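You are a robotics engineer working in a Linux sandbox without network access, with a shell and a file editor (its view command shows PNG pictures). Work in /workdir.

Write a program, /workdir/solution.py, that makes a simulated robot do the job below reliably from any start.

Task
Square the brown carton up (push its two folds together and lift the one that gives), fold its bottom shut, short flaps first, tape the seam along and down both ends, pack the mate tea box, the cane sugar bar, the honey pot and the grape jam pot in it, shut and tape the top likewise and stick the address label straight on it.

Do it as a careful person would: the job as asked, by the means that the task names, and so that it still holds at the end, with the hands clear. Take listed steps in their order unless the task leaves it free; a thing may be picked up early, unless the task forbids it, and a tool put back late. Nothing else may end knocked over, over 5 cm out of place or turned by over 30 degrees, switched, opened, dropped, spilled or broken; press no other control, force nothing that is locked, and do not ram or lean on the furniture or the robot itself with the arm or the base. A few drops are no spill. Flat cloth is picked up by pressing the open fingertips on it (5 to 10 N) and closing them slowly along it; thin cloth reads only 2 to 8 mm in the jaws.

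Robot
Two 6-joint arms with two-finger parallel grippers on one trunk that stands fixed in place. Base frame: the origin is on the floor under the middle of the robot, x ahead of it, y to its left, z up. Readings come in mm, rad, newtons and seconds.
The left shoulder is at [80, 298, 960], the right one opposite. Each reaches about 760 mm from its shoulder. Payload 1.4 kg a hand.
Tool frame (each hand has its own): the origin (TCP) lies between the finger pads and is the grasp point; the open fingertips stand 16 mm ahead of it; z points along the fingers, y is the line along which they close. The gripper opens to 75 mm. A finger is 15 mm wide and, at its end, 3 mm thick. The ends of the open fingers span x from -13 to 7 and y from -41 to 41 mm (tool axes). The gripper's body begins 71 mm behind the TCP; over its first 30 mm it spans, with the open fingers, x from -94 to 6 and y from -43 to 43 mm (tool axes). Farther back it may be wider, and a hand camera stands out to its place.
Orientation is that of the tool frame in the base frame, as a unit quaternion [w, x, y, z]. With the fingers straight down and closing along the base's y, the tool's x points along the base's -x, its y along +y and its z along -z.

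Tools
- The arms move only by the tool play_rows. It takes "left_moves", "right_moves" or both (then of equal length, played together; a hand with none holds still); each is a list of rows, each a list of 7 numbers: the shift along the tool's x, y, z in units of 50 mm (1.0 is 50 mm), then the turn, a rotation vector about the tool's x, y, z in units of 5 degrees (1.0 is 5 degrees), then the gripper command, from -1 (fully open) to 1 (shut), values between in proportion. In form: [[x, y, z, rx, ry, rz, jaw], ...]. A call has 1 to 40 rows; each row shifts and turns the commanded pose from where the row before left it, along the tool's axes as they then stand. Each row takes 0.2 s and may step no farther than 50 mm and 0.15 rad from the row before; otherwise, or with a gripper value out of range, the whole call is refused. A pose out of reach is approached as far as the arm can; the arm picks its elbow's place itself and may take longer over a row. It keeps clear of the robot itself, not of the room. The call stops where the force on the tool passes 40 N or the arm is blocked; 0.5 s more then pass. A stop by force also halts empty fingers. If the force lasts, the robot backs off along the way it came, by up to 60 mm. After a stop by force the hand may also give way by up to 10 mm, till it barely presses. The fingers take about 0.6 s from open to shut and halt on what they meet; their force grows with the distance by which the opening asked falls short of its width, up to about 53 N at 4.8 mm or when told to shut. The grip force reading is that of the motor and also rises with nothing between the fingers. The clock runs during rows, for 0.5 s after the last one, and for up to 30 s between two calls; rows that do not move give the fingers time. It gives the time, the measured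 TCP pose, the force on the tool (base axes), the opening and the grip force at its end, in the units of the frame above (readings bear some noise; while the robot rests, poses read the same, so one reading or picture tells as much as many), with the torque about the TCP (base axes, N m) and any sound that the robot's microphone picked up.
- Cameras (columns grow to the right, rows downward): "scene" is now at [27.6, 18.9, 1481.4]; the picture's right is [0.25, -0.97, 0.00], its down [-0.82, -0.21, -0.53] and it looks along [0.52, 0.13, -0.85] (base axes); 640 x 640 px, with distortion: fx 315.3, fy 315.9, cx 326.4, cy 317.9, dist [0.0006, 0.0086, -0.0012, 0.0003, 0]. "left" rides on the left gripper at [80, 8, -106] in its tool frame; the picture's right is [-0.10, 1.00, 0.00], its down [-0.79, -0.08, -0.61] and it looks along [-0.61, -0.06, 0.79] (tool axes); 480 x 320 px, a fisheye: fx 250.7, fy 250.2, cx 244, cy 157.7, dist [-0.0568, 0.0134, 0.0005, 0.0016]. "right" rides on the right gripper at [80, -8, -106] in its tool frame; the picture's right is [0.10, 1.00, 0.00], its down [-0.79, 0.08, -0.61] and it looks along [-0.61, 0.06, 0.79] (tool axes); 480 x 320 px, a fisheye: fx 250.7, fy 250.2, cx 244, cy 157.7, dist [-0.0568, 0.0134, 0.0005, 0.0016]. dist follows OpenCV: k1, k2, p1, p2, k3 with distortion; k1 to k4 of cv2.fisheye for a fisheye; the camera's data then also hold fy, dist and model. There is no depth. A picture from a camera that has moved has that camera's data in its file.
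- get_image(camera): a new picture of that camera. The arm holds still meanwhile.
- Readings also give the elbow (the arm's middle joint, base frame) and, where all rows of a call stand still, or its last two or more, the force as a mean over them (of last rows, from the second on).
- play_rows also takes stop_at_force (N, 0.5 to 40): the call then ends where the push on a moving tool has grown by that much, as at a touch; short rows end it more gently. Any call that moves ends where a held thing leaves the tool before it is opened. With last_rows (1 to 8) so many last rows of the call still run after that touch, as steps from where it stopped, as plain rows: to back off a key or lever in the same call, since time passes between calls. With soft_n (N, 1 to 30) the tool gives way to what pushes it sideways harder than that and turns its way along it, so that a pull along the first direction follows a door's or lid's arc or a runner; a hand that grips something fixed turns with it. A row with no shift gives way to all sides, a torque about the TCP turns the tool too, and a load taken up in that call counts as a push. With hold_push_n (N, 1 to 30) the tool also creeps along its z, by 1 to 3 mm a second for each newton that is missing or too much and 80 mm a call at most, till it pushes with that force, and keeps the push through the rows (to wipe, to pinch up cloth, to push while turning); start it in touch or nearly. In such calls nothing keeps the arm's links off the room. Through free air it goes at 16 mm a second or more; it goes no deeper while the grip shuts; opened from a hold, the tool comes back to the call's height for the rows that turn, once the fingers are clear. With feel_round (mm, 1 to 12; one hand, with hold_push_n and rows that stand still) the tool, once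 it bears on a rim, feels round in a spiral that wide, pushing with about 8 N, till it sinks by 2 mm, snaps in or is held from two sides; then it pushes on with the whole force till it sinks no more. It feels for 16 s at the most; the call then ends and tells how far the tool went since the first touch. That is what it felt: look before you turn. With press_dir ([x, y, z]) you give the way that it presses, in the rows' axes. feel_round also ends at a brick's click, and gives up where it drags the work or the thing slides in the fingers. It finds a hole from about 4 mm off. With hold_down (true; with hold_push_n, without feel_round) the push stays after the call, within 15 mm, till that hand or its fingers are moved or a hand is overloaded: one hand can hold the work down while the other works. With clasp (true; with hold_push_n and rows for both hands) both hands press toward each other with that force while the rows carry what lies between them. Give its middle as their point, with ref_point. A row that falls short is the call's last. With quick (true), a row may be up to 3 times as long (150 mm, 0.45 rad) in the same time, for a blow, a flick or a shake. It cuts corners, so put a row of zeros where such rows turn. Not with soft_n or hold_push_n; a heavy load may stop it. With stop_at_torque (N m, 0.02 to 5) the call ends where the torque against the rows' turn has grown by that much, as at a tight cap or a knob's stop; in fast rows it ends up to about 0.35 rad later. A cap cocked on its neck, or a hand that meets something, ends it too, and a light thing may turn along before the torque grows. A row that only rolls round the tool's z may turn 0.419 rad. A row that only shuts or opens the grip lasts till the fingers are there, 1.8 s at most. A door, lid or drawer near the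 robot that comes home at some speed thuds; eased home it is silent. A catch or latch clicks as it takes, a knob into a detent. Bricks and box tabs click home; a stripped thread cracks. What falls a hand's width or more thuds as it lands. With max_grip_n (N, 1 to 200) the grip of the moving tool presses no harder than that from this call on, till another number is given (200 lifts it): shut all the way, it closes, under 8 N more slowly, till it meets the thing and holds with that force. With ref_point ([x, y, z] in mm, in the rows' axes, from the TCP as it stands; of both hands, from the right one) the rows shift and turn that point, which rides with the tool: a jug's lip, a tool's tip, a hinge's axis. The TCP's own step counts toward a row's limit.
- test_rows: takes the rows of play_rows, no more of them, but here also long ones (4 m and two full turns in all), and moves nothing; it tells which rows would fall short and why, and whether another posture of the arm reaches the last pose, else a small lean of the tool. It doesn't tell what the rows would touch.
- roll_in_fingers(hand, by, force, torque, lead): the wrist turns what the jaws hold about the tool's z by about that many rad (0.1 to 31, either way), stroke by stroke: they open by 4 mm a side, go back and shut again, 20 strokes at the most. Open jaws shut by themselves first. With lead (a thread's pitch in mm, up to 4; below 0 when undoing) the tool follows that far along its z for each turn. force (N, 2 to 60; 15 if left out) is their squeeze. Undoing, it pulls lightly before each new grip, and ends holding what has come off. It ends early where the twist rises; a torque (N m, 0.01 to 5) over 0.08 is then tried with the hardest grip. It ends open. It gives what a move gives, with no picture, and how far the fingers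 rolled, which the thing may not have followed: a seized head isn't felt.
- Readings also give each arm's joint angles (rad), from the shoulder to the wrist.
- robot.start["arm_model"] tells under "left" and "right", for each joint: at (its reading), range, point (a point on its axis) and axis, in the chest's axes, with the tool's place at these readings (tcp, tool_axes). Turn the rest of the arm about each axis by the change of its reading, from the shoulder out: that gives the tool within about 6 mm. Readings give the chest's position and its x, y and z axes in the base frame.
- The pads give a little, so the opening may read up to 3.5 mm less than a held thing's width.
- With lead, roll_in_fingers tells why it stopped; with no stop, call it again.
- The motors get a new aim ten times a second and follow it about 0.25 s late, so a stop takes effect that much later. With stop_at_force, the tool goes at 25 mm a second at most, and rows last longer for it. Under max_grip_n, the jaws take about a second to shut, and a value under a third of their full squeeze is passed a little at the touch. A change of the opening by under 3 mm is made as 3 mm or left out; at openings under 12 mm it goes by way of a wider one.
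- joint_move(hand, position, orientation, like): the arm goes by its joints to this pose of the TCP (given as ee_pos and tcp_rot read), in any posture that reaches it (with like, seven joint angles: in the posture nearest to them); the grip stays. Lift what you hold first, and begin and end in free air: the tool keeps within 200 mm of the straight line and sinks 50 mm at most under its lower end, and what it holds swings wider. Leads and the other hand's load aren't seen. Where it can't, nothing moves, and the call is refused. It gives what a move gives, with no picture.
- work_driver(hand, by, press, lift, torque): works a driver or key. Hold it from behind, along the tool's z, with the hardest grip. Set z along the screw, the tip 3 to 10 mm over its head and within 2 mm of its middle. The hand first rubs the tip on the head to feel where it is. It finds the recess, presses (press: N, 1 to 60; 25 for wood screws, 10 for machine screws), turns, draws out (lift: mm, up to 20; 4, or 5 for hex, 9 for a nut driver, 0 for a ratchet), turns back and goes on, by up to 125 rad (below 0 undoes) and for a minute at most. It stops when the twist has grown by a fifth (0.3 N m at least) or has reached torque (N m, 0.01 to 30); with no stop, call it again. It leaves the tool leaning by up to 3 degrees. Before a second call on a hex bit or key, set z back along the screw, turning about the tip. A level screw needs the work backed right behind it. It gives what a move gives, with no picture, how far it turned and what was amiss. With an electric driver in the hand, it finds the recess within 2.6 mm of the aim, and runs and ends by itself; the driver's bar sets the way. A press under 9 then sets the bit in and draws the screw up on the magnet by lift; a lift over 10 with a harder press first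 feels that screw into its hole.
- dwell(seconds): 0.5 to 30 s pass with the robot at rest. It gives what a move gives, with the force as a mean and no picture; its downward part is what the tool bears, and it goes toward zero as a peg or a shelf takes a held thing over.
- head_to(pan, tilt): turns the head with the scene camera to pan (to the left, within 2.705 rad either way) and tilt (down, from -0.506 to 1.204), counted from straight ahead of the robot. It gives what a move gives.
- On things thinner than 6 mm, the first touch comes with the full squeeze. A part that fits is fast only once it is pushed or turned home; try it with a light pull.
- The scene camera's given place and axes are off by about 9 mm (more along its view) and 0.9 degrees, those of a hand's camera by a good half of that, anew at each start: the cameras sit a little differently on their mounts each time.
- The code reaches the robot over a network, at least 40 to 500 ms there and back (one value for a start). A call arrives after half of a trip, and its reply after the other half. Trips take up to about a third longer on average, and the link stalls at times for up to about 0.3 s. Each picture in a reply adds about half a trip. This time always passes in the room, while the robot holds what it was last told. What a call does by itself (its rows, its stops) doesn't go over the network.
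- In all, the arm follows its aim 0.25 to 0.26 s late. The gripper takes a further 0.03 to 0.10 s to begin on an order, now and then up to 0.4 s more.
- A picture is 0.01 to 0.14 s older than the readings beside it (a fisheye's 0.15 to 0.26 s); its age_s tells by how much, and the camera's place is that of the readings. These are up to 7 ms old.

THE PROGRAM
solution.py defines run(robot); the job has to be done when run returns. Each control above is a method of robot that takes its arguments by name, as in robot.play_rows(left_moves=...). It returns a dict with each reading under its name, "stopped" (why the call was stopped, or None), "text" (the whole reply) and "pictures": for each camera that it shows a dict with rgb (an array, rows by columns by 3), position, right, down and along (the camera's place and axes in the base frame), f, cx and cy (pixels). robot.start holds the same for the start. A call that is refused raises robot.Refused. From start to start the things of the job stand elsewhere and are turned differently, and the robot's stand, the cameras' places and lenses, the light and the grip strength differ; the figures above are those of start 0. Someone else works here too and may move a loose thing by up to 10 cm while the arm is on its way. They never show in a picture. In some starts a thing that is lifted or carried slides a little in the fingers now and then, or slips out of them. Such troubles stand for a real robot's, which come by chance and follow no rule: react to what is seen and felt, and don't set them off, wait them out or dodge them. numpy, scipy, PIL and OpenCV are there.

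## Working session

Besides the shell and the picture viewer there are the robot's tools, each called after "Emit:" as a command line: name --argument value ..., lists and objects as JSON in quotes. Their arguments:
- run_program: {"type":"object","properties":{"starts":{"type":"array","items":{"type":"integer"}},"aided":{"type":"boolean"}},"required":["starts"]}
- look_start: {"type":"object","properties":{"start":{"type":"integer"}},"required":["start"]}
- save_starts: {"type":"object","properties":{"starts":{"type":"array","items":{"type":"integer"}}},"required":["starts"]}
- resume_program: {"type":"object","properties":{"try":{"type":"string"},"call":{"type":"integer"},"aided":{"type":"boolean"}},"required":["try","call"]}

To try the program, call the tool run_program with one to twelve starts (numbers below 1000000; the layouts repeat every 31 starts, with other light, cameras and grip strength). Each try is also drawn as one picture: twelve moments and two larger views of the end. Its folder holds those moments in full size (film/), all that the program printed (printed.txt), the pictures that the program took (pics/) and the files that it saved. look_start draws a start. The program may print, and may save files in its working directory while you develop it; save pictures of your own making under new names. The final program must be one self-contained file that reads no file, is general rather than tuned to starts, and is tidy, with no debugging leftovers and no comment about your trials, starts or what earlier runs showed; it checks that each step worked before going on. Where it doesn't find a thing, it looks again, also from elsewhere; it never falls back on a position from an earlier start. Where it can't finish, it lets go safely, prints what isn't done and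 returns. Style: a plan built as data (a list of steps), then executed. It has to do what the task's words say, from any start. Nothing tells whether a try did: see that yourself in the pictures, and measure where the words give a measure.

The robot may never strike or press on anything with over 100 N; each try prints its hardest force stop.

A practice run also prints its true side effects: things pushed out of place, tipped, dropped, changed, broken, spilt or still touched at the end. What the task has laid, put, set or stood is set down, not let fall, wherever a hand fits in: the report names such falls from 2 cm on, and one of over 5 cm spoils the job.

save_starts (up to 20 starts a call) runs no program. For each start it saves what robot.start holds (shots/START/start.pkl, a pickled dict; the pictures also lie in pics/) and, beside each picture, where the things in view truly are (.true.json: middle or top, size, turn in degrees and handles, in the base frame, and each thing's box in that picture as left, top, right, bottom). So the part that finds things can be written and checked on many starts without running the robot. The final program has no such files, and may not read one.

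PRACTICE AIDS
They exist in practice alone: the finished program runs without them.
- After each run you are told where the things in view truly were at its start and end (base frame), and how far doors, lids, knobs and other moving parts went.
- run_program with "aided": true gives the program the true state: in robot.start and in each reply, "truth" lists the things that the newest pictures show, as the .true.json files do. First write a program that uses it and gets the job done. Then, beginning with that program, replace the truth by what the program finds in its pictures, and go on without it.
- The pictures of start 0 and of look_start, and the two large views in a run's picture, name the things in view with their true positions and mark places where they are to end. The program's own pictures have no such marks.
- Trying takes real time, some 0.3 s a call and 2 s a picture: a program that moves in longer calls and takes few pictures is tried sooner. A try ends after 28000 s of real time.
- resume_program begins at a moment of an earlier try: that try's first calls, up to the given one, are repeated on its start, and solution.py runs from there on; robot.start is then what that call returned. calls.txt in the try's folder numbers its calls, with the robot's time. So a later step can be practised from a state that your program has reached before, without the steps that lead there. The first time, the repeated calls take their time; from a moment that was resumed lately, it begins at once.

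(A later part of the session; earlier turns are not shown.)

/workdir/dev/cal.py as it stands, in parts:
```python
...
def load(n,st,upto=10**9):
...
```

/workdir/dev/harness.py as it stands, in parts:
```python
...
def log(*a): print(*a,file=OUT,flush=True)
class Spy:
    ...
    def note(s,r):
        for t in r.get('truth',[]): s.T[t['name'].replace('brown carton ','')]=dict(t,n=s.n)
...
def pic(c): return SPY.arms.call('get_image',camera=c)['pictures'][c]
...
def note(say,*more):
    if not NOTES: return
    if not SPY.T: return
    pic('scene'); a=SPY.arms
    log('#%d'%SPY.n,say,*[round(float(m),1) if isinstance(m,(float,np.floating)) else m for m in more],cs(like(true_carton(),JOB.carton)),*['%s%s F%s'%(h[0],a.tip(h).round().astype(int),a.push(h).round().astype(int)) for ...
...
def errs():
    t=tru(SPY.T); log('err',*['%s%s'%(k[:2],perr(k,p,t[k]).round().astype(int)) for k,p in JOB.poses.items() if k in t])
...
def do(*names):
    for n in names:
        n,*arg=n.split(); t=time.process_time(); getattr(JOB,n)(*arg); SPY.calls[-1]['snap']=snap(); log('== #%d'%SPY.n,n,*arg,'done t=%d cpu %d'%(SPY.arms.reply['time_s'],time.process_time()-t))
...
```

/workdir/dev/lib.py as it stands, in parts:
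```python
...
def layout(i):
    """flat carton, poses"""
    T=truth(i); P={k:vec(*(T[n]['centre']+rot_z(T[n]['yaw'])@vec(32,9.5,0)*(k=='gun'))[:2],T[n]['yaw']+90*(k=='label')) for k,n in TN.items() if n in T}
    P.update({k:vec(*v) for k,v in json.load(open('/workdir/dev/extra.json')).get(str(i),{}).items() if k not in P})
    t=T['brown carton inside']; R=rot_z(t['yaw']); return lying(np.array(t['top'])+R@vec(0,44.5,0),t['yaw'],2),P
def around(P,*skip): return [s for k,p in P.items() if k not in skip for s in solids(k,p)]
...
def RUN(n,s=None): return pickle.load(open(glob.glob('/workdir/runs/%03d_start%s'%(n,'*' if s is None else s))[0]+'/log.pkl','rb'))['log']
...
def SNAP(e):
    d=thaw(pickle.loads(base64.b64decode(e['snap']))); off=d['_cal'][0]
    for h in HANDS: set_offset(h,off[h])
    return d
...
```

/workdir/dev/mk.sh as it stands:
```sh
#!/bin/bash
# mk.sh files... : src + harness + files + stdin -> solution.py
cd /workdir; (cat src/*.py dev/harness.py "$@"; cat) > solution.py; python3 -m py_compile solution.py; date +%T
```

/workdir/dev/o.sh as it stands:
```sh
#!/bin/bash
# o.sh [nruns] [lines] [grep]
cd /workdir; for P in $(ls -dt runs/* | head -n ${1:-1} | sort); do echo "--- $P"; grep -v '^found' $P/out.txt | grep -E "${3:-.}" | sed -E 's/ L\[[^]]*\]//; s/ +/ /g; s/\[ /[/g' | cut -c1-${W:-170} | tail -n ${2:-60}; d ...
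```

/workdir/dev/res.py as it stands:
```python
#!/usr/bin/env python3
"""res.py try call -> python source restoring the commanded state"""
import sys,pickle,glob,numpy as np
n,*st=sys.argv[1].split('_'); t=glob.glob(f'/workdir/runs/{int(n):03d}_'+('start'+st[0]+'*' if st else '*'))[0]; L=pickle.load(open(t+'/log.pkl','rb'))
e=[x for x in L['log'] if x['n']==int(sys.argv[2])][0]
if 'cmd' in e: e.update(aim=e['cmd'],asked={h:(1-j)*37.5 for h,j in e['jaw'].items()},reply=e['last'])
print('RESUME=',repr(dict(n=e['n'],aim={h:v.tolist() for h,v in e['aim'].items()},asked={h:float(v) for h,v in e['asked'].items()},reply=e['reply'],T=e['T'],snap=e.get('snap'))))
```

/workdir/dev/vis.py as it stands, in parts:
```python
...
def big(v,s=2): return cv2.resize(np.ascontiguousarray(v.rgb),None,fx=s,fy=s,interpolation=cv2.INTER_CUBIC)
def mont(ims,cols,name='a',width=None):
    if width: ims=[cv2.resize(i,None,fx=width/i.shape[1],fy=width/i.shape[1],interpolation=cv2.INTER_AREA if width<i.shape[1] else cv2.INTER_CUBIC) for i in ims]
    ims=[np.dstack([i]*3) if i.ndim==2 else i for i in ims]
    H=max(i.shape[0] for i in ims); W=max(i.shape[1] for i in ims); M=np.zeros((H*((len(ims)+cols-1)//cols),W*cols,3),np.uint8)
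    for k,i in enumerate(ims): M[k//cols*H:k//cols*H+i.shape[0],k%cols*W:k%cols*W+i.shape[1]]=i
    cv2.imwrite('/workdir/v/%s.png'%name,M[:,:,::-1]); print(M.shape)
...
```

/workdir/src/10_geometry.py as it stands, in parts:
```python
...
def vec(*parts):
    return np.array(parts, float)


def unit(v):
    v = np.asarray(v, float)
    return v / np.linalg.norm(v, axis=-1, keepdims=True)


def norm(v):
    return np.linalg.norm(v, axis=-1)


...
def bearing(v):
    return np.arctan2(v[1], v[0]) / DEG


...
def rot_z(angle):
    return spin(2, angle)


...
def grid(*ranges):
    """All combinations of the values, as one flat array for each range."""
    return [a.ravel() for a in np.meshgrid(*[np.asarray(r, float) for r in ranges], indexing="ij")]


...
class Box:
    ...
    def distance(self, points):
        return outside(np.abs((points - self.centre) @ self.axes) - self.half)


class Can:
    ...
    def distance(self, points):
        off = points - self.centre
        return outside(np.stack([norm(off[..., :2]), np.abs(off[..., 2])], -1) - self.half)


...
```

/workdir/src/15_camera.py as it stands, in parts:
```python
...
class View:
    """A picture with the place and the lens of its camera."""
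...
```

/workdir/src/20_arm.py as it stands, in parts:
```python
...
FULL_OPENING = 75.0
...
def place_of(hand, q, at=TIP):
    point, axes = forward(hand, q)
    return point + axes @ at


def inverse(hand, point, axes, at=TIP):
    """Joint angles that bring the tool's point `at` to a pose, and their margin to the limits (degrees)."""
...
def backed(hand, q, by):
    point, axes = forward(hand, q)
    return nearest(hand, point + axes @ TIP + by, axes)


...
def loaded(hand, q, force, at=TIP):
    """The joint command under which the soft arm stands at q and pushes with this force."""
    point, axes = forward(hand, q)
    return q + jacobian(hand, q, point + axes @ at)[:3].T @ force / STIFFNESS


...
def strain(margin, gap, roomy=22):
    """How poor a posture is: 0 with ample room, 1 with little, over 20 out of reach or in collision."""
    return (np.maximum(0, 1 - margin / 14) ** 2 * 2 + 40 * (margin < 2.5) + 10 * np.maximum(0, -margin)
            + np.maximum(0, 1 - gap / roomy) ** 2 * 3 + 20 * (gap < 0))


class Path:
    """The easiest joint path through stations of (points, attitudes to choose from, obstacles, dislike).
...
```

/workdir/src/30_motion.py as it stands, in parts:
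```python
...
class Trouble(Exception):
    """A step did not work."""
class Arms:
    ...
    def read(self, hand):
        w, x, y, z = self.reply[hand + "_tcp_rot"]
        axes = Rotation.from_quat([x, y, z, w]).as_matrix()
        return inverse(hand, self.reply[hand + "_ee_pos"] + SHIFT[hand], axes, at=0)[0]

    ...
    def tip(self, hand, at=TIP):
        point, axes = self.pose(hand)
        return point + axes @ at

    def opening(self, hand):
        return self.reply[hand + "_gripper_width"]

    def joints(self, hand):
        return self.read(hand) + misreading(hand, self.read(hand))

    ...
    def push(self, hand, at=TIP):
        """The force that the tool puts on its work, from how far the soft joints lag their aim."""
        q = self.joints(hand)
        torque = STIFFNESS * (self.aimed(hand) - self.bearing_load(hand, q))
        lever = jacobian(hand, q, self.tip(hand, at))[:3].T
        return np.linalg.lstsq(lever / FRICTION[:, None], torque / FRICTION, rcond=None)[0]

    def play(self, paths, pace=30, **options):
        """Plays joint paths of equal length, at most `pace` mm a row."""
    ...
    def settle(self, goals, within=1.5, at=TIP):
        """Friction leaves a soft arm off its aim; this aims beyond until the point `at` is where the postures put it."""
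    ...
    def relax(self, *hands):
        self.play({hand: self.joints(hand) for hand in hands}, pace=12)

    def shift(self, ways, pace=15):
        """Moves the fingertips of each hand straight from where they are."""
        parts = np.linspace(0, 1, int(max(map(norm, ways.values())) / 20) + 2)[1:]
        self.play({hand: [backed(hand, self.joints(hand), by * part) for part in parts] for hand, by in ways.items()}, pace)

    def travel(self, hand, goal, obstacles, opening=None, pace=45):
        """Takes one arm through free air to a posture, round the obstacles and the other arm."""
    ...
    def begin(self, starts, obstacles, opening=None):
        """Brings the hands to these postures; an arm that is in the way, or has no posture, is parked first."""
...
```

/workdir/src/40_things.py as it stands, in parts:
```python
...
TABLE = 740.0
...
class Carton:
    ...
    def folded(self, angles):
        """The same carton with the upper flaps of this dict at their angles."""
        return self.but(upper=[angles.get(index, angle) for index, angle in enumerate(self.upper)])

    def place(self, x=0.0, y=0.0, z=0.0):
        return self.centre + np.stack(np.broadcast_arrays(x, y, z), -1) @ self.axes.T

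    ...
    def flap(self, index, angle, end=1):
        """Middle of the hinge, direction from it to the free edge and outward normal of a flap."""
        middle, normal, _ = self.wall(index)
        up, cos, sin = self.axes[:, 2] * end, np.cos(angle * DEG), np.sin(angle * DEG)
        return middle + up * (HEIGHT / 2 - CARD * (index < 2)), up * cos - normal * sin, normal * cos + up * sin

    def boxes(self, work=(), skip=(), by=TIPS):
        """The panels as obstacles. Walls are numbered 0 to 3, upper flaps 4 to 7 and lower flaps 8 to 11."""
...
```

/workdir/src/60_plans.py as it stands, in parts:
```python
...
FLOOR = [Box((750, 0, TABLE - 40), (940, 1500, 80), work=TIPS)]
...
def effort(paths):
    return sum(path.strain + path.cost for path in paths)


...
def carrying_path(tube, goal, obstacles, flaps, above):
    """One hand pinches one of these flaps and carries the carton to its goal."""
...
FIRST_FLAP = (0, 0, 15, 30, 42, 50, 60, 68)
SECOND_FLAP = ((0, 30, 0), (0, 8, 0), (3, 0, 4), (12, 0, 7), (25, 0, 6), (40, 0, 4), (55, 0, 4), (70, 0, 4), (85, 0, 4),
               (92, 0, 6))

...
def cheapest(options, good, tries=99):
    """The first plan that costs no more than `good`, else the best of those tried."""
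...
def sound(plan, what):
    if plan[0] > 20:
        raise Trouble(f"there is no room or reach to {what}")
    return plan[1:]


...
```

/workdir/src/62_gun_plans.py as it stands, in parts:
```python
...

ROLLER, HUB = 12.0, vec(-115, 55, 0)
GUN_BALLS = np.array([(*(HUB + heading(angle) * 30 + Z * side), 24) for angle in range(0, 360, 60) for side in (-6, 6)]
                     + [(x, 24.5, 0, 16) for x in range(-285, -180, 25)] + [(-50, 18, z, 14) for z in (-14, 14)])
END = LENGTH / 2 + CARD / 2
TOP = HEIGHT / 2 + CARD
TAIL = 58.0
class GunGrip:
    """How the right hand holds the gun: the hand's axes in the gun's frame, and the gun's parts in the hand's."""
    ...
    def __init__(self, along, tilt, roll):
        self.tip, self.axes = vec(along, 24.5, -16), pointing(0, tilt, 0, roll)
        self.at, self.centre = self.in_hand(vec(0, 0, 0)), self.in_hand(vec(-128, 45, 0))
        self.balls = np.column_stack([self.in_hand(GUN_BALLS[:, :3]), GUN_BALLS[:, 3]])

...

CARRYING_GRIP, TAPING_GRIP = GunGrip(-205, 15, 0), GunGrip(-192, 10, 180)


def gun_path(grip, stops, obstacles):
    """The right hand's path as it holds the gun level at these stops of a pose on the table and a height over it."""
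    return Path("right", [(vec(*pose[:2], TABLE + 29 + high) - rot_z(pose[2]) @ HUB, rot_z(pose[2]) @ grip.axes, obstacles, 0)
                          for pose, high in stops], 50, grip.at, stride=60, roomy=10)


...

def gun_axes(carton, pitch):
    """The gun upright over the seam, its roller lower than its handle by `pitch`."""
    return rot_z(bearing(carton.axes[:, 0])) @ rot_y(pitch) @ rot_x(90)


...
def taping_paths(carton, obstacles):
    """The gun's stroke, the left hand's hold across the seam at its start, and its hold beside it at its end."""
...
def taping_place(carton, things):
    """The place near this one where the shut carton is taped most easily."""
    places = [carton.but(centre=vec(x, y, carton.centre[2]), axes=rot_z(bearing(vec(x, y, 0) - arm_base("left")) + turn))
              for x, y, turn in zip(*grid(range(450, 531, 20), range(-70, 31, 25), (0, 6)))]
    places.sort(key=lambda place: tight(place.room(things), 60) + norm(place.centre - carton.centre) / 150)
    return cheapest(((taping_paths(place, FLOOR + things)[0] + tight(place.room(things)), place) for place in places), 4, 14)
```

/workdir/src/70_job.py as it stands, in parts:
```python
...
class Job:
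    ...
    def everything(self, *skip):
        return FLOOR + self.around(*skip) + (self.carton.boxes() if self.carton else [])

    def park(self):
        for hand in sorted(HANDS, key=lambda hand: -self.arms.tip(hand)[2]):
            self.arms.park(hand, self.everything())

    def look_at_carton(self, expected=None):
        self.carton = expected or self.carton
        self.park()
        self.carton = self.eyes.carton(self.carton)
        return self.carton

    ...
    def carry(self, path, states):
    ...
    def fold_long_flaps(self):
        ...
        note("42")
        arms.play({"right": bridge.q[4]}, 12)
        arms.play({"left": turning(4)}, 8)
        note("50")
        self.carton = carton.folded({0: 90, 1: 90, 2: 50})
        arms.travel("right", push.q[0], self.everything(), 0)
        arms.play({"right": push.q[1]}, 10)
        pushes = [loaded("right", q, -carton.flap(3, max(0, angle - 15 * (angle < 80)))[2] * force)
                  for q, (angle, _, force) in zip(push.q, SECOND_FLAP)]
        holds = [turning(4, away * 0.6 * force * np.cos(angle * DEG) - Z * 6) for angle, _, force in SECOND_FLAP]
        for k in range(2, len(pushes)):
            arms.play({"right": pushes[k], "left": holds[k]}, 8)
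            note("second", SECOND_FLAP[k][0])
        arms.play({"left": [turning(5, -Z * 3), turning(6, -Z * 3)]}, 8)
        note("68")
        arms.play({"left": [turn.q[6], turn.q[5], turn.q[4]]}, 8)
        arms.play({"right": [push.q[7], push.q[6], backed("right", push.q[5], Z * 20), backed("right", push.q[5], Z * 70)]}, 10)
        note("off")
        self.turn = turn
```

```bash
cd /workdir/dev; cat > _t.py <<'EOF'
from lib import *
e=RUN(70,9)[-1]; d=SNAP(e); print(e['T'].get('red tape gun'))
print([(i,layout(i)[1].get('gun',vec(0,0,0)).round()[:2].astype(int).tolist()) for i in range(31)])
home=d['poses']['gun']; th=around(d['poses'],'gun')
for turn in range(0,100,10):
    print(turn,[round(gun_path(g,[(home+vec(0,0,turn),h)],th).strain,1) for g in (CARRYING_GRIP,TAPING_GRIP) for h in (0,70)])
EOF
OMP_NUM_THREADS=1 python3 _t.py; cat cache.py
```

```text
{'name': 'red tape gun', 'centre': [604.0, -416.0, 769.0], 'size': [307.0, 125.0, 58.0], 'yaw': 2.0, 'tilt': 0, 'foot_top_z': [740.0, 798.0], 'handles': [[511.0, -437.0, 769.0]], 'n': 122}
[(0, [539, -354]), (1, [535, -477]), (2, [535, -380]), (3, [536, -355]), (4, [535, -455]), (5, [536, -505]), (6, [585, -305]), (7, [535, -455]), (8, [535, -505]), (9, [535, -409]), (10, [535, -426]), (11, [535, -455]), (12, [535, -375]), (13, [535, -377]), (14, [586, -355]), (15, [485, -355]), (16, [536, -405]), (17, [585, -305]), (18, [535, -287]), (19, [535, -355]), (20, [535, -423]), (21, [535, -455]), (22, [535, -455]), (23, [535, -305]), (24, [535, -506]), (25, [535, -390]), (26, [535, -291]), (27, [585, -455]), (28, [535, -378]), (29, [535, -505]), (30, [535, -471])]
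0 [np.float64(0.0), np.float64(0.0), np.float64(570.1), np.float64(570.1)]
10 [np.float64(0.0), np.float64(0.0), np.float64(429.7), np.float64(429.7)]
20 [np.float64(0.0), np.float64(0.2), np.float64(298.2), np.float64(298.2)]
30 [np.float64(0.6), np.float64(52.5), np.float64(175.4), np.float64(175.4)]
40 [np.float64(98.7), np.float64(174.8), np.float64(60.9), np.float64(60.9)]
50 [np.float64(230.2), np.float64(305.5), np.float64(154.3), np.float64(218.5)]
60 [np.float64(366.0), np.float64(440.4), np.float64(337.6), np.float64(400.6)]
70 [np.float64(501.8), np.float64(575.3), np.float64(522.2), np.float64(584.1)]
80 [np.float64(633.7), np.float64(706.3), np.float64(702.8), np.float64(763.8)]
90 [np.float64(757.7), np.float64(829.4), np.float64(874.5), np.float64(934.5)]
"""collect gun and leaflet poses of each layout from the runs"""
from lib import *
import os,base64
X=json.load(open('extra.json')) if os.path.exists('seen.json') else {}; seen=json.load(open('seen.json')) if X else []
for d in sorted(glob.glob('/workdir/runs/*')):
    n,st=os.path.basename(d).split('_start'); i=int(st.split('_')[0])%31
    if int(n)<61 or i in seen or not os.path.exists(d+'/log.pkl'): continue
    L=[c for c in pickle.load(open(d+'/log.pkl','rb'))['log'] if c['n']==31 and c['snap']]
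    if L:
        P=pickle.loads(base64.b64decode(L[0]['snap']))['poses']; X[str(i)]={k:np.round(P[k]).tolist() for k in('gun','leaflet')}; seen.append(i)
for i in range(31):
    if i not in seen:
        T=truth(i); y=min(T[k]['centre'][1] for k in('honey pot','grape jam pot') if k in T)
        X[str(i)]={'gun':[535,y-130,2],'leaflet':[740,0,0]}
json.dump(X,open('extra.json','w')); json.dump(seen,open('seen.json','w')); print(sorted(seen))
```

```bash
cd /workdir; python3 - <<'EOF'
p='src/62_gun_plans.py'; s=open(p).read()
a=s.index('def gun_path'); b=s.index('def gun_axes')
s=s[:a]+'''def level_gun(pose, high=0):
    """The roller's place and the gun's axes as it lies at a pose on the table, or hangs above it."""
    return vec(*pose[:2], TABLE + 29 + high) - rot_z(pose[2]) @ HUB, rot_z(pose[2])


def gun_path(grip, pose, obstacles):
    """The right hand's path down to the lying gun."""
    stops = [level_gun(pose, high) for high in (65, 30, 0)]
    return Path("right", [(point, axes @ grip.axes, obstacles, 0) for point, axes in stops], 50, grip.at, roomy=10)


def regrip_pose(home, obstacles):
    """A pose near the gun's own at which the hand can take it both ways round."""
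    def crowding(pose):
        point, axes = level_gun(pose)
        room = min((thing.distance(point + GUN_BALLS[:, :3] @ axes.T) - GUN_BALLS[:, 3]).min() for thing in obstacles)
        reach = min(inverse("right", point, axes @ grip.axes, grip.at)[1] for grip in GUN_GRIPS)
        return strain(reach, room, 40) + norm(pose - home) / 150 + abs(pose[1] + 450) / 200

    poses = sorted(np.column_stack(grid(range(480, 621, 20), range(-520, -299, 20), range(20, 71, 10))), key=crowding)
    return cheapest(((effort([gun_path(grip, pose, obstacles) for grip in GUN_GRIPS]) + crowding(pose), pose)
                     for pose in poses), 1.5, 30)


'''+s[b:]
s=s.replace("CARRYING_GRIP, TAPING_GRIP = Gun","GUN_GRIPS = CARRYING_GRIP, TAPING_GRIP = Gun").replace("range(-70, 31, 25), (0, 6))","range(-70, 31, 25), (6, 11))")
open(p,'w').write(s)
p='src/70_job.py'; s=open(p).read()
s=s.replace('''        for k in range(2, len(pushes)):
            arms.play({"right": pushes[k], "left": holds[k]}, 8)
            note("second", SECOND_FLAP[k][0])''','''        arms.play({"right": pushes[2:], "left": holds[2:]}, 8)''')
s=s.replace('''        note("off")
        self.turn = turn
''','''        arms.relax("left")
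        arms.grip(26, "left")
        arms.shift({"left": carton.flap(2, 42)[1] * 15 - arms.pose("left")[1][:, 2] * 40 + Z * 15})
        if min(self.look_at_carton(carton.folded({0: 87, 1: 87, 2: 40, 3: 48})).upper[2:]) < 25:
            raise Trouble("a long flap stands open")

    def slide_to(self, goal, flaps):
        self.carry(*sound(carrying_path(self.carton, goal, self.around(), flaps, 0), "slide the carton"))

    def turn_for_taping(self):
        self.slide_to(*sound(taping_place(self.carton, self.around()), "tape the carton"), [2, 3])

    def take_gun(self, grip):
        arms = self.arms
        path = gun_path(grip, self.poses["gun"], self.everything("gun"))
        arms.begin({"right": path.q[0]}, self.everything(), 56)
        arms.play({"right": path.q[1:]}, 12)
        arms.settle({"right": path.q[-1]}, 2.5)
        arms.grip(0, "right")
        log("gun", arms.opening("right"), arms.tip("right", grip.at) - level_gun(self.poses["gun"])[0])
        if not 17 < arms.opening("right") < 27:
            raise Trouble("the fingers missed the tape gun")
        arms.load["right"] = grip
        del self.poses["gun"]
        arms.play({"right": path.q[1::-1]}, 12)

    def lay_gun(self, pose):
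        arms = self.arms
        path = gun_path(arms.load["right"], pose, self.everything())
        arms.begin({"right": path.q[0]}, self.everything())
        arms.play({"right": [path.q[1], backed("right", path.q[2], -Z * 2)]}, 8)
        point, axes = arms.tip("right", arms.load["right"].at), arms.pose("right")[1] @ arms.load["right"].axes.T
        self.poses["gun"], arms.load["right"] = vec(*(point + axes @ HUB)[:2], bearing(axes[:, 0])), None
        arms.play({"right": path.q[2]}, 6)
        arms.relax("right")
        arms.grip(56, "right")
        arms.play({"right": path.q[1::-1]}, 15)

    def turn_gun(self):
        self.gun_home = self.poses["gun"]
        pose, = sound(regrip_pose(self.gun_home, self.everything("gun")[1:]), "turn the tape gun")
        self.take_gun(CARRYING_GRIP)
        self.lay_gun(pose)
        self.gun_ready = pose

    def ready_gun(self):
        self.take_gun(TAPING_GRIP)

    def tape(self):
        arms, carton, grip = self.arms, self.carton, TAPING_GRIP
        stroke, across, beside = sound(taping_paths(carton, FLOOR + self.around()), "tape the seam")
        pitches, along = stroke.pitches, carton.axes[:, 0]

        def roller():
            return (arms.tip("right", grip.at) - carton.centre) @ carton.axes

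        def roll(x, z, pitch, push=vec(0, 0, 0), hold=None):
            """Moves the roller while the left hand holds the carton against its push; gives its place and what was heard."""
            q = inverse("right", carton.place(x, 0, z), gun_axes(carton, pitch) @ grip.axes, grip.at)[0]
            paths = {"right": loaded("right", q, carton.axes @ push, grip.at)}
            arms.play(paths if hold is None else paths | {"left": loaded("left", hold, -Z * 15 - along * push[0])}, 7)
            log("#%d" % SPY.n, "roll", (round(x), round(z), round(pitch)), roller().round(), (arms.push("right", grip.at) @ carton.axes).round(), arms.reply.get("heard", ""))
            return roller()[0], roller()[2], arms.reply.get("heard", "")

        arms.begin({"left": across.q[0]}, self.everything(), FULL_OPENING)
        arms.play({"left": [across.q[1]] + [loaded("left", q, -Z * force) for q, force in zip(across.q[2:], (8, 15))]}, 8)
        note("held")
        self.carton, hold = carton.folded(dict.fromkeys(range(4), 90)), arms.joints("left")
        arms.travel("right", stroke.q[0], self.everything())
        arms.play({"right": stroke.q[1]}, 12)
        x, _, _ = roll(END + ROLLER - 2, TOP - TAIL, pitches[2])
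        for force in (3, 6):
            x, _, _ = roll(x, TOP - TAIL, pitches[2], -X * force, hold)
        for z in np.linspace(TOP - TAIL, TOP - 10, 4)[1:]:
            x, _, heard = roll(x, z, pitches[2], Z - X * 6, hold)
        note("up")
        if "rip" not in heard:
            raise Trouble("the tape did not take hold")
        roll(x, TOP + 3, pitches[3], -X * 2, hold)
        roll(x - 6, TOP + 16, pitches[3] - 3, -X / 2, hold)
        _, z, _ = roll(END - 10, TOP + ROLLER - 4, pitches[4], -X / 2, hold)
        for x in (END - 10, 80, 55, 30):
            _, z, _ = roll(x, z, pitches[5], -Z * 6 - X * (x < 90), hold)
        arms.relax("left")
        arms.shift({"left": Z * 60 - along * 40})
        arms.park("left", self.everything())
        note("left off")
        for x in (0, -35, -70):
            _, z, _ = roll(x, z, np.interp(x, (-END + 10, -40, 40), pitches[7:4:-1]), -Z * 5 - X)
        arms.travel("left", beside.q[0], self.everything(), 0)
        arms.play({"left": [beside.q[1], loaded("left", beside.q[1], -Z * 6)]}, 8)
        hold = arms.joints("left")
        _, z, _ = roll(-END + 10, z, pitches[7], -Z * 5 - X, hold)
        note("beside")
        roll(-END - 4, z + 2, pitches[8], -X - Z, hold)
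        roll(-END - ROLLER - 6, z - 4, pitches[8], -X, hold)
        x, _, _ = roll(-END - ROLLER + 2, TOP - 16, pitches[9], -Z, hold)
        for z, force in zip(np.linspace(TOP - 16, TOP - TAIL, 4), (4, 6, 6, 6)):
            x, _, _ = roll(x, z, pitches[9], X * force - Z, hold)
        note("down")
        for pitch in np.arange(pitches[9] + 8, pitches[10] + 17, 6):
            x, _, heard = roll(x, TOP - TAIL, pitch, X * 6 - Z, hold)
            if "snap" in heard:
                break
        note("cut")
        self.last = x, pitch, hold
''')
s=s.replace("SECOND_FLAP","SECOND_FLAP")
open(p,'w').write(s)
p='src/60_plans.py'; s=open(p).read()
s=s.replace("(25, 0, 6), (40, 0, 4), (55, 0, 4), (70, 0, 4), (85, 0, 4),\n               (92, 0, 6))","(25, 0, 7), (40, 0, 6), (55, 0, 6), (70, 0, 6), (85, 0, 6),\n               (92, 0, 7))")
open(p,'w').write(s)
EOF
cd dev; cat > _t.py <<'EOF'
from lib import *
e=RUN(70,9)[-1]; d=SNAP(e); t=time.time()
print(regrip_pose(d['poses']['gun'],around(d['poses'],'gun')+d['carton'].boxes()),time.time()-t)
EOF
OMP_NUM_THREADS=1 python3 _t.py; cd ..; python3 dev/res.py 70_9 158 > dev/_r.py; dev/mk.sh dev/_r.py <<'EOF'
def main(a):
    carton=JOB.carton; arms=a
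    arms.relax("left"); arms.grip(26, "left")
    arms.shift({"left": carton.flap(2, 42)[1] * 15 - arms.pose("left")[1][:, 2] * 40 + Z * 15})
    JOB.look_at_carton(carton.folded({0: 87, 1: 87, 2: 40, 3: 48}))
    do('turn_for_taping','turn_gun'); log(JOB.poses['gun']); pic('scene'); errs(); do('ready_gun','tape')
EOF
```

```text
(np.float64(1.43447915980276), array([ 560., -440.,   50.])) 0.7750301361083984
10:14:04
```

Emit:
resume_program --try "070_start9" --call 158 --aided true

```text
start 9: the program ran to its end; ended at 567 s after 69 calls; force stops 0; side effects: farm gun is still touched; picture: runs/071_start9/film.png
truly, at the start (base frame, mm): brown carton middle [511.0, 56.0, 742.0], turned -91.0 degrees; mate tea box middle [577.0, 256.0, 761.0], turned 130.0 degrees; brown carton inside top [467.0, 57.0, 818.0], turned -91.0 degrees; cane sugar bar middle [481.0, 406.0, 758.0], turned -27.0 degrees; honey pot middle [482.0, -279.0, 763.0], turned -140.0 degrees; grape jam pot middle [574.0, -274.0, 763.0], turned -95.0 degrees; address label middle [693.0, 267.0, 815.0], turned -103.0 degrees; brown carton back bottom flap middle [420.0, -92.0, 751.0], turned to 0.0 degrees (shut 90.0, open 0.0); brown carton front bottom flap middle [423.0, 58.0, 742.0], turned to 0.0 degrees (shut 90.0, open 0.0); brown carton left bottom flap middle [427.0, 93.0, 748.0], turned to 0.0 degrees (shut 90.0, open 0.0); brown carton back wall middle [509.0, -93.0, 751.0], turned to 178.0 degrees (shut 90.0, open 0.0); brown carton left wall middle [512.0, 92.0, 748.0], turned to 2.0 degrees (shut 90.0, open 0.0); brown carton back top flap middle [597.0, -95.0, 751.0], turned to 0.0 degrees (shut 90.0, open 0.0)
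truly, at the end (base frame, mm): brown carton middle [602.0, 244.0, 155.0], turned -86.0 degrees; mate tea box middle [556.0, 285.0, 761.0], turned 106.0 degrees; brown carton inside top [647.0, 247.0, 79.0], turned -86.0 degrees; cane sugar bar middle [481.0, 406.0, 758.0], turned -27.0 degrees; honey pot middle [482.0, -279.0, 763.0], turned -140.0 degrees; grape jam pot middle [574.0, -274.0, 763.0], turned -95.0 degrees; address label middle [693.0, 267.0, 815.0], turned -103.0 degrees; red tape gun middle [288.0, 60.0, 829.0], turned -32.0 degrees; label feeder middle [718.0, 261.0, 777.0], turned -103.0 degrees
truly, parts that move: brown carton back bottom flap turns from 90 (shut) to 0 (open) degrees: 0 at the start, -1.5 to 90.3 on the way, 52.5 at the end; brown carton front bottom flap turns from 90 (shut) to 0 (open) degrees: 0 at the start, -1.5 to 90.3 on the way, 69.3 at the end; brown carton left bottom flap turns from 90 (shut) to 0 (open) degrees: 0 at the start, 0 to 108 on the way, 88.8 at the end; brown carton back wall turns from 90 (shut) to 0 (open) degrees: 178 at the start, 87.6 to 178 on the way, 87.6 at the end; brown carton left wall turns from 90 (shut) to 0 (open) degrees: 2 at the start, 2 to 91.2 on the way, 88.7 at the end; brown carton back top flap turns from 90 (shut) to 0 (open) degrees: 0 at the start, 0 to 11.4 on the way, 0.2 at the end; brown carton right bottom flap turns from 90 (shut) to 0 (open) degrees: 73.8 at the start, 73.8 to 119 on the way, 89.1 at the end; brown carton left top flap turns from 90 (shut) to 0 (open) degrees: 0.3 at the start, 0.3 to 0.8 on the way, 0.8 at the end
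CRASH
```

```bash
cd /workdir; dev/o.sh 1 70
```

```text
--- runs/071_start9
#164 LOOK 0.97 C[477 -8 868] yaw -60 up [0 0 57] corner 90 U[86 86 37 47] ERR [-1 2 2] -0 -0 [-1 -1 1 -2]
#168 pinched C[479 -10 866] yaw -60 up [0 0 57] corner 90 U[87 87 37 49] r[517 15 959] F[1 0 0] 
#170 carried C[472 -10 871] yaw -26 up [-1 -3 57] corner 90 U[87 87 35 49] r[492 27 967] F[0 0 0] 
#172 down C[469 -17 866] yaw -26 up [0 0 57] corner 90 U[87 87 37 49] r[489 24 959] F[0 0 -1] 
#177 LOOK 0.96 C[467 -15 868] yaw -26 up [0 0 57] corner 89 U[87 78 35 44] ERR [-2 1 1] -2 -1 [0 -9 -1 -4]
== #177 turn_for_taping done t=442 cpu 4
gun 21.8 [-0.8 0.6 -3.5]
== #188 turn_gun done t=468 cpu 0
[561.1 -438.2 50.1]
err te[20 -28 27] su[-2 3 0] ho[-4 0 0] ja[-4 1 0] la[-1 3 0] gu[-1 7 0]
gun 21.8 [1.9 -0.9 1.5]
== #195 ready_gun done t=484 cpu 0
#199 held C[462 -16 870] yaw -26 up [-3 0 57] corner 90 U[90 90 89 90] l[389 28 921] F[1 -1 -16] 
#202 roll (124, -4, 86) [130. 1. -3.] [-0. 0. -0.] 
#203 roll (130, -4, 86) [125. 2. -0.] [-3. -0. -1.] 
#204 roll (125, -4, 86) [120. 3. -3.] [-6. -1. -1.] 
#205 roll (120, 12, 86) [119. 2. 13.] [-6. -1. -0.] rip
#206 roll (119, 28, 86) [118. 1. 27.] [-6. -1. 0.] rip
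#207 roll (118, 44, 86) [117. 0. 44.] [-6. -1. 0.] rip
#208 up C[458 -15 872] yaw -26 up [-5 0 57] corner 90 U[90 90 90 90] l[385 28 920] F[6 -3 -15] r[590 -59 1104] F[-10 0 -4] rip
#209 roll (117, 58, 86) [115. -1. 55.] [-2. 0. -1.] 
#210 roll (111, 70, 83) [108. 4. 71.] [-0. -1. 0.] 
#211 roll (104, 62, 80) [109. 6. 71.] [-0. -0. -1.] 
#212 roll (104, 71, 80) [112. -19. 37.] [-2. -1. -1.] 
#213 roll (80, 37, 80) [98. -23. 7.] [-4. 0. -2.] 
#214 roll (55, 7, 80) [96. -22. -10.] [-5. 1. -3.] 
#215 roll (30, -10, 80) [93. -24. -21.] [-6. 2. -4.] snap
#219 left off C[288 20 805] yaw -56 up [-40 -1 41] corner 90 U[88 87 52 55] r[482 -16 1008] F[-1 1 -2] 
#220 roll (0, -21, 65) [-17. -40. -68.] [-2. -0. -0.] 
#221 roll (-35, -68, 52) [-16. -30. -84.] [-1. 3. -7.] 
#222 roll (-70, -84, 44) [-86. -30. -126.] [2. 2. -4.] thud, thud
#225 roll (-104, -126, 38) [-111. -32. -167.] [-0. -0. -1.] 
#226 beside C[304 53 768] yaw -62 up [-50 -16 22] corner 92 U[89 89 52 69] l[447 68 845] F[0 0 -1] r[255 93 844] F[-2 -1 -1] 
#227 SHORT right row 1 (row 1: the arm would meet the robot's body; short by 7.0 mm and 0.017 rad)
CRASH Trouble('an arm was stopped on its way') [('do', 1737), ('tape', 1627), ('roll', 1593), ('play', 460)]
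```

```bash
cd /workdir; python3 - <<'EOF'
p='src/70_job.py'; s=open(p).read()
a=s.index("        def roll(x, z, pitch")
s=s[:a]+'''        def holding(q, force, against=0):
            inward = unit((carton.centre - place_of("left", q)) * vec(1, 1, 0))
            return loaded("left", q, (inward / 5 - Z) * force - along * against)

        def roll(x, z, pitch, push=vec(0, 0, 0), hold=None):
            """Moves the roller while the left hand holds the carton against its push; gives its place and what was heard."""
            q = inverse("right", carton.place(x, 0, z), gun_axes(carton, pitch) @ grip.axes, grip.at)[0]
            paths = {"right": loaded("right", q, carton.axes @ push, grip.at)}
            arms.play(paths if hold is None else paths | {"left": holding(hold, 15, push[0])}, 7)
            log("#%d" % SPY.n, "roll", (round(x), round(z), round(pitch)), roller().round(), (arms.push("right", grip.at) @ carton.axes).round(), arms.reply.get("heard", ""))
            if norm(roller() - vec(x, 0, z)) > 20:
                raise Trouble("the roller left its track")
            return roller()[0], roller()[2], arms.reply.get("heard", "")

        arms.begin({"left": across.q[0]}, self.everything(), FULL_OPENING)
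        arms.play({"left": [across.q[1], holding(across.q[2], 8), holding(across.q[3], 15)]}, 8)
        note("held")
        self.carton, hold = carton.folded(dict.fromkeys(range(4), 90)), across.q[3]
        arms.travel("right", stroke.q[0], self.everything())
        arms.play({"right": stroke.q[1]}, 12)
        x, _, _ = roll(END + ROLLER - 4, TOP - TAIL, pitches[2], -X / 2)
        for force in (3, 6):
            x, _, _ = roll(x, TOP - TAIL, pitches[2], -X * force, hold)
        for z in np.linspace(TOP - TAIL, TOP - 10, 4)[1:]:
            x, _, heard = roll(x, z, pitches[2], Z - X * 6, hold)
        note("up")
        if "rip" not in heard:
            raise Trouble("the tape did not take hold")
        edge = x - 5
        roll(x, TOP + 3, pitches[3], -X * 2, hold)
        roll(edge, TOP + ROLLER + 4, pitches[3] - 3, -X, hold)
        roll(edge - 16, TOP + ROLLER - 2, pitches[4], -X - Z, hold)
        _, z, _ = roll(edge - 18, TOP + ROLLER - 4, pitches[4], -X / 2 - Z * 2.5, hold)
        for x in (edge - 20, 75, 52, 30):
            _, z, _ = roll(x, z, pitches[5], -Z * 6 - X, hold)
        arms.relax("left")
        arms.shift({"left": Z * 60 - along * 40})
        arms.park("left", self.everything())
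        note("left off")
        for x in (0, -35, -70):
            _, z, _ = roll(x, z, np.interp(x, (-END + 10, -40, 40), pitches[7:4:-1]), -Z * 5 - X)
        arms.travel("left", beside.q[0], self.everything(), 0)
        hold = beside.q[1]
        arms.play({"left": [hold, holding(hold, 6)]}, 8)
        _, z, _ = roll(-END + 14, z, pitches[7], -Z * 5 - X, hold)
        note("beside")
        roll(-END - 4, z + 2, pitches[8], -X - Z, hold)
        roll(-END - ROLLER - 6, z - 4, pitches[8], -X, hold)
        x, _, _ = roll(-END - ROLLER + 2, TOP - 16, pitches[9], -Z, hold)
        for z, force in zip(np.linspace(TOP - 16, TOP - TAIL, 4), (4, 6, 6, 6)):
            x, _, _ = roll(x, z, pitches[9], X * force - Z, hold)
        note("down")
        for pitch in np.arange(pitches[9] + 8, pitches[10] + 17, 6):
            x, _, heard = roll(x, TOP - TAIL, pitch, X * 6 - Z, hold)
            if "snap" in heard:
                break
        note("cut")
        self.last = x, pitch, hold
'''
open(p,'w').write(s)
EOF
python3 dev/res.py 71_9 195 > dev/_r.py; dev/mk.sh dev/_r.py <<'EOF'
def main(a):
    try: do('tape')
    finally: pic('left'); pic('right'); pic('scene')
EOF
```

```text
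10:26:19
```

Emit:
resume_program --try "071_start9" --call 195 --aided true

```text
start 9: the program ran to its end; ended at 521 s after 16 calls; force stops 0; side effects: farm carton back bottom is still touched; farm carton front bottom is still touched; farm gun is still touched; picture: runs/072_start9/film.png
truly, at the start (base frame, mm): brown carton middle [511.0, 56.0, 742.0], turned -91.0 degrees; mate tea box middle [577.0, 256.0, 761.0], turned 130.0 degrees; brown carton inside top [467.0, 57.0, 818.0], turned -91.0 degrees; cane sugar bar middle [481.0, 406.0, 758.0], turned -27.0 degrees; honey pot middle [482.0, -279.0, 763.0], turned -140.0 degrees; grape jam pot middle [574.0, -274.0, 763.0], turned -95.0 degrees; address label middle [693.0, 267.0, 815.0], turned -103.0 degrees; brown carton back bottom flap middle [420.0, -92.0, 751.0], turned to 0.0 degrees (shut 90.0, open 0.0); brown carton front bottom flap middle [423.0, 58.0, 742.0], turned to 0.0 degrees (shut 90.0, open 0.0); brown carton left bottom flap middle [427.0, 93.0, 748.0], turned to 0.0 degrees (shut 90.0, open 0.0); brown carton back wall middle [509.0, -93.0, 751.0], turned to 178.0 degrees (shut 90.0, open 0.0); brown carton left wall middle [512.0, 92.0, 748.0], turned to 2.0 degrees (shut 90.0, open 0.0); brown carton back top flap middle [597.0, -95.0, 751.0], turned to 0.0 degrees (shut 90.0, open 0.0)
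truly, at the end (base frame, mm): brown carton middle [434.0, -88.0, 866.0], turned -27.0 degrees; mate tea box middle [556.0, 285.0, 761.0], turned 106.0 degrees; brown carton inside top [469.0, -19.0, 911.0], turned -27.0 degrees; cane sugar bar middle [481.0, 406.0, 758.0], turned -27.0 degrees; honey pot middle [482.0, -279.0, 763.0], turned -140.0 degrees; grape jam pot middle [574.0, -274.0, 763.0], turned -95.0 degrees; address label middle [693.0, 267.0, 815.0], turned -103.0 degrees; brown carton left bottom flap middle [402.0, 15.0, 913.0], turned to 90.0 degrees (shut 90.0, open 0.0); red tape gun middle [611.0, -86.0, 1070.0], turned -11.0 degrees; brown carton left wall middle [368.0, 31.0, 866.0], turned to 90.7 degrees (shut 90.0, open 0.0); brown carton back bottom flap middle [484.0, 16.0, 921.0], turned to 84.8 degrees (shut 90.0, open 0.0); brown carton front bottom flap middle [451.0, -54.0, 917.0], turned to 90.3 degrees (shut 90.0, open 0.0); brown carton back wall middle [502.0, 50.0, 867.0], turned to 89.3 degrees (shut 90.0, open 0.0); brown carton left top flap middle [368.0, 31.0, 781.0], turned to 0.3 degrees (shut 90.0, open 0.0); brown carton right bottom flap middle [533.0, -52.0, 913.0], turned to 90.0 degrees (shut 90.0, open 0.0); brown carton back top flap middle [502.0, 50.0, 778.0], turned to 0.2 degrees (shut 90.0, open 0.0)
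truly, parts that move: brown carton back bottom flap turns from 90 (shut) to 0 (open) degrees: 0 at the start, 0 to 84.9 on the way, 84.8 at the end; brown carton front bottom flap turns from 90 (shut) to 0 (open) degrees: 0 at the start, 0 to 90.3 on the way, 90.3 at the end; brown carton left bottom flap turns from 90 (shut) to 0 (open) degrees: 0 at the start, 0 to 90 on the way, 90 at the end; brown carton back wall turns from 90 (shut) to 0 (open) degrees: 178 at the start, 89.3 to 178 on the way, 89.3 at the end; brown carton left wall turns from 90 (shut) to 0 (open) degrees: 2 at the start, 2 to 90.7 on the way, 90.7 at the end; brown carton back top flap turns from 90 (shut) to 0 (open) degrees: 0 at the start, -0.1 to 0.8 on the way, 0.2 at the end; brown carton right bottom flap turns from 90 (shut) to 0 (open) degrees: 87.1 at the start, 87 to 90 on the way, 90 at the end; brown carton left top flap turns from 90 (shut) to 0 (open) degrees: 0.3 at the start, 0.3 to 0.3 on the way, 0.3 at the end
CRASH
```

```bash
cd /workdir; dev/o.sh 1 70
```

```text
--- runs/072_start9
#199 held C[469 -18 866] yaw -26 up [0 0 57] corner 90 U[89 89 77 86] l[401 27 927] F[3 -3 -16] 
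#202 roll (122, -4, 86) [137. 2. 0.] [-1. 0. -1.] 
#203 roll (137, -4, 86) [135. 3. 2.] [-3. -0. -0.] 
#204 roll (135, -4, 86) [131. 3. -1.] [-6. -1. -1.] rip
#205 roll (131, 12, 86) [131. 2. 10.] [-6. -2. 1.] rip
#206 roll (131, 28, 86) [131. 2. 24.] [-6. -2. 1.] rip
#207 roll (131, 44, 86) [123. 2. 49.] [-6. -0. -1.] 
#208 up C[468 -19 867] yaw -27 up [0 0 57] corner 91 U[90 90 85 90] l[403 25 923] F[7 -5 -14] r[597 -62 1109] F[-9 0 -4] 
CRASH Trouble('the tape did not take hold') [('dev_run', 1753), ('main', 1760), ('do', 1745), ('tape', 1616)]
```

```bash
cd /workdir/dev; cat > _t.py <<'EOF'
from vis import *
def arms_of(e):
    d=SNAP(e); a=object.__new__(Arms); a.reply=e['reply']; a.aim=e['aim']; a.load=d['_load']; ey=object.__new__(Eyes); ey.arms=a; _,ey.errors,ey.mounts=d['_cal']; return a,ey,d
g=TAPING_GRIP
for n in (71,72):
  for e in RUN(n,9):
    t=[t for t in e['truth'] or [] if t['name']=='red tape gun']
    if t and e['n']>190:
        a,ey,d=arms_of(e)
        if not d['_load']['right']: continue
        p,R=a.tip('right',g.at),a.pose('right')[1]@g.axes.T
        print(n,e['n'],(t[0]['centre']-p)@R,(t[0]['handles'][0]-p)@R)
e=[e for e in RUN(71,9) if e['n']==189][0]; t=e['T']['red tape gun']; print(t); a,ey,d=arms_of(e); p,R=level_gun(d['poses']['gun']); print((t['centre']-p)@R,(t['handles'][0]-p)@R)
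L=RUN(72,9); ims=[big(View(e['pictures'][k]),1) for e in L[-3:-1] for k in e['pictures']]
mont(ims,2)
EOF
python3 _t.py; sed -n '/def arms_of/,/return a,ey,d/p' _t.py >> lib.py
```

```text
71 195 [-151.4   40.3   -4.3] [-245.2   23.4   -4.2]
71 196 [-150.4   43.1   -6.4] [-243.7   26.    -5.3]
71 197 [-150.   44.   -6.] [-243.6   26.5   -6. ]
71 198 [-150.   44.   -6.] [-243.6   26.5   -6. ]
71 199 [-150.   44.   -6.] [-243.6   26.5   -6. ]
71 200 [-152.6   40.6   -0.8] [-245.3   23.1   -0.3]
71 201 [-151.9   38.9   -3.1] [-245.5   21.8   -3.1]
71 202 [-150.2   42.1   -1.5] [-243.9   24.4   -0.7]
71 203 [-151.6   43.2   -1.1] [-244.9   25.1   -0.3]
71 204 [-152.3   46.     0.7] [-245.5   26.     0.9]
71 205 [-152.    45.9    0. ] [-244.3   26.7    1.2]
71 206 [-150.8   45.9    0.4] [-244.2   26.7    0.7]
71 207 [-151.4   45.9    0.5] [-243.7   26.3    0.8]
71 208 [-151.4   45.9    0.5] [-244.7   26.3    0.8]
71 209 [-150.9   42.2   -0.5] [-244.    23.9   -0.1]
71 210 [-150.2   41.7   -1. ] [-242.8   23.6   -0. ]
71 211 [-149.6   41.5   -0.9] [-243.7   23.3   -0.5]
71 212 [-151.    43.    -0.3] [-244.1   24.8    0. ]
71 213 [-150.3   44.7    0.3] [-243.    26.1   -0.2]
71 214 [-150.4   46.1    0.5] [-243.1   27.6    0.8]
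71 215 [-150.1   47.4    1. ] [-242.9   28.8    0.9]
71 216 [-149.6   47.     0. ] [-242.9   27.7   -0.1]
71 217 [-149.7   43.4   -1. ] [-242.3   24.4   -1.1]
71 218 [-149.4   42.9   -0.5] [-242.9   24.7   -1. ]
71 219 [-149.4   42.9   -0.5] [-242.9   24.7   -1. ]
71 220 [-147.4   42.5   -1.3] [-240.8   24.9   -1. ]
71 221 [-147.7   45.5   -0.8] [-241.1   26.1   -1.5]
71 222 [-150.    39.7   -2.8] [-243.3   21.7   -1.5]
71 223 [-149.2   39.1   -2.6] [-242.6   22.1   -2.3]
71 224 [-149.2   39.2   -2.7] [-242.7   22.2   -2.3]
71 225 [-147.7   41.9   -3. ] [-242.    24.1   -2.6]
71 226 [-147.7   41.9   -3. ] [-242.    24.1   -2.6]
71 227 [-147.6   41.9   -2.8] [-241.9   24.    -2.6]
72 196 [-149.7   43.6   -6.3] [-243.6   27.7   -5.6]
72 197 [-149.8   43.6   -6.3] [-243.6   27.3   -5.5]
72 198 [-149.9   43.7   -6.3] [-243.7   27.3   -5.4]
72 199 [-149.9   43.7   -6.3] [-243.7   27.3   -5.4]
72 200 [-151.1   41.1   -1.1] [-244.9   22.8   -0.2]
72 201 [-151.7   39.    -3.1] [-245.4   21.7   -2.8]
72 202 [-149.7   42.    -1.1] [-242.8   25.    -0.4]
72 203 [-152.1   43.9   -0.8] [-244.7   25.5   -0. ]
72 204 [-152.6   45.5    0. ] [-246.    26.2    0.3]
72 205 [-151.2   45.8    0.7] [-243.7   26.4    0.3]
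72 206 [-151.7   45.3    0.7] [-244.1   25.7    0.6]
72 207 [-151.9   45.4    0.2] [-244.9   26.2    0.7]
72 208 [-151.9   45.4    0.2] [-244.9   26.2    0.7]
72 209 [-151.9   45.4    0.2] [-244.9   26.2    0.7]
72 210 [-151.9   45.4    0.2] [-244.9   26.2    0.7]
72 211 [-151.9   45.4    0.2] [-245.9   26.2    0.7]
{'name': 'red tape gun', 'centre': [551.0, -473.0, 769.0], 'size': [307.0, 125.0, 58.0], 'yaw': 50.0, 'tilt': 0, 'foot_top_z': [740.0, 798.0], 'handles': [[504.0, -556.0, 769.0]], 'n': 189}
[-148.2   40.4    0. ] [-242.    23.2    0. ]
(320, 960, 3)
```

View /workdir/v/a.png

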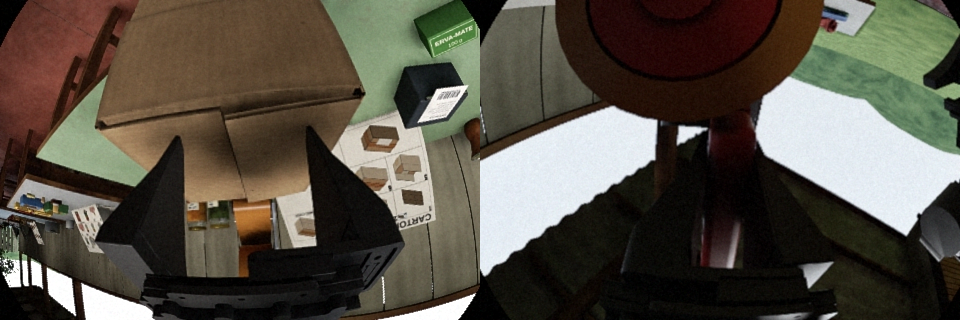

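```bash
cd /workdir; python3 - <<'EOF'
p='src/62_gun_plans.py'; s=open(p).read()
s=s.replace("vec(-115, 55, 0)","vec(-104, 65, 0)").replace("[(x, 24.5, 0, 16) for x in range(-285, -180, 25)] + [(-50, 18, z, 14)","[(x, 34.5, 0, 16) for x in range(-274, -169, 25)] + [(-39, 28, z, 14)")
s=s.replace("vec(along, 24.5, -16)","vec(along, 34.5, -16)").replace("vec(-128, 45, 0)","vec(-120, 55, 0)").replace("GunGrip(-205, 15, 0), GunGrip(-192, 10, 180)","GunGrip(-194, 15, 0), GunGrip(-181, 10, 180)")
open(p,'w').write(s)
p='src/70_job.py'; s=open(p).read()
s=s.replace('''        arms.play({"left": [across.q[1], holding(across.q[2], 8), holding(across.q[3], 15)]}, 8)
''','''        arms.play({"left": across.q[1]}, 12)
        for q, opening, force in zip(across.q[2:], (58, 44), (8, 15)):
            arms.asked["left"] = opening
            arms.play({"left": holding(q, force)}, 8)
''')
s=s.replace('''        for z in np.linspace(TOP - TAIL, TOP - 10, 4)[1:]:
            x, _, heard = roll(x, z, pitches[2], Z - X * 6, hold)
        note("up")
        if "rip" not in heard:''','''        sounds = ""
        for z in np.linspace(TOP - TAIL, TOP - 10, 4)[1:]:
            x, _, heard = roll(x, z, pitches[2], Z - X * 6, hold)
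            sounds += heard
        note("up")
        if "rip" not in sounds:''')
open(p,'w').write(s)
EOF
dev/mk.sh dev/_r.py <<'EOF'
def main(a):
    a.load['right']=TAPING_GRIP
    try: do('tape')
    finally: pic('left'); pic('right'); pic('scene')
EOF
```

```text
10:34:04
```

Emit:
resume_program --try "071_start9" --call 195 --aided true

```text
start 9: the program ran to its end; ended at 487 s after 3 calls; force stops 0; side effects: farm gun is still touched; picture: runs/073_start9/film.png
truly, at the start (base frame, mm): brown carton middle [511.0, 56.0, 742.0], turned -91.0 degrees; mate tea box middle [577.0, 256.0, 761.0], turned 130.0 degrees; brown carton inside top [467.0, 57.0, 818.0], turned -91.0 degrees; cane sugar bar middle [481.0, 406.0, 758.0], turned -27.0 degrees; honey pot middle [482.0, -279.0, 763.0], turned -140.0 degrees; grape jam pot middle [574.0, -274.0, 763.0], turned -95.0 degrees; address label middle [693.0, 267.0, 815.0], turned -103.0 degrees; brown carton back bottom flap middle [420.0, -92.0, 751.0], turned to 0.0 degrees (shut 90.0, open 0.0); brown carton front bottom flap middle [423.0, 58.0, 742.0], turned to 0.0 degrees (shut 90.0, open 0.0); brown carton left bottom flap middle [427.0, 93.0, 748.0], turned to 0.0 degrees (shut 90.0, open 0.0); brown carton back wall middle [509.0, -93.0, 751.0], turned to 178.0 degrees (shut 90.0, open 0.0); brown carton left wall middle [512.0, 92.0, 748.0], turned to 2.0 degrees (shut 90.0, open 0.0); brown carton back top flap middle [597.0, -95.0, 751.0], turned to 0.0 degrees (shut 90.0, open 0.0)
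truly, at the end (base frame, mm): brown carton middle [436.0, -86.0, 866.0], turned -26.0 degrees; mate tea box middle [556.0, 285.0, 761.0], turned 106.0 degrees; brown carton inside top [469.0, -17.0, 911.0], turned -26.0 degrees; cane sugar bar middle [481.0, 406.0, 758.0], turned -27.0 degrees; honey pot middle [482.0, -279.0, 763.0], turned -140.0 degrees; grape jam pot middle [574.0, -274.0, 763.0], turned -95.0 degrees; address label middle [693.0, 267.0, 815.0], turned -103.0 degrees; red tape gun middle [548.0, -472.0, 825.0], turned 50.0 degrees; brown carton front top flap middle [436.0, -85.0, 778.0], turned to 1.0 degrees (shut 90.0, open 0.0)
truly, parts that move: brown carton back bottom flap turns from 90 (shut) to 0 (open) degrees: 0 at the start, 0 to 0 on the way, 0 at the end; brown carton front bottom flap turns from 90 (shut) to 0 (open) degrees: 0 at the start, 0 to 0 on the way, 0 at the end; brown carton left bottom flap turns from 90 (shut) to 0 (open) degrees: 0 at the start, 0 to 0 on the way, 0 at the end; brown carton back wall turns from 90 (shut) to 0 (open) degrees: 178 at the start, 178 to 178 on the way, 178 at the end; brown carton left wall turns from 90 (shut) to 0 (open) degrees: 2 at the start, 2 to 2 on the way, 2 at the end; brown carton back top flap turns from 90 (shut) to 0 (open) degrees: 0 at the start, 0 to 0 on the way, 0 at the end; brown carton front top flap turns from 90 (shut) to 0 (open) degrees: 1 at the start, 1 to 1 on the way, 1 at the end
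CRASH
```

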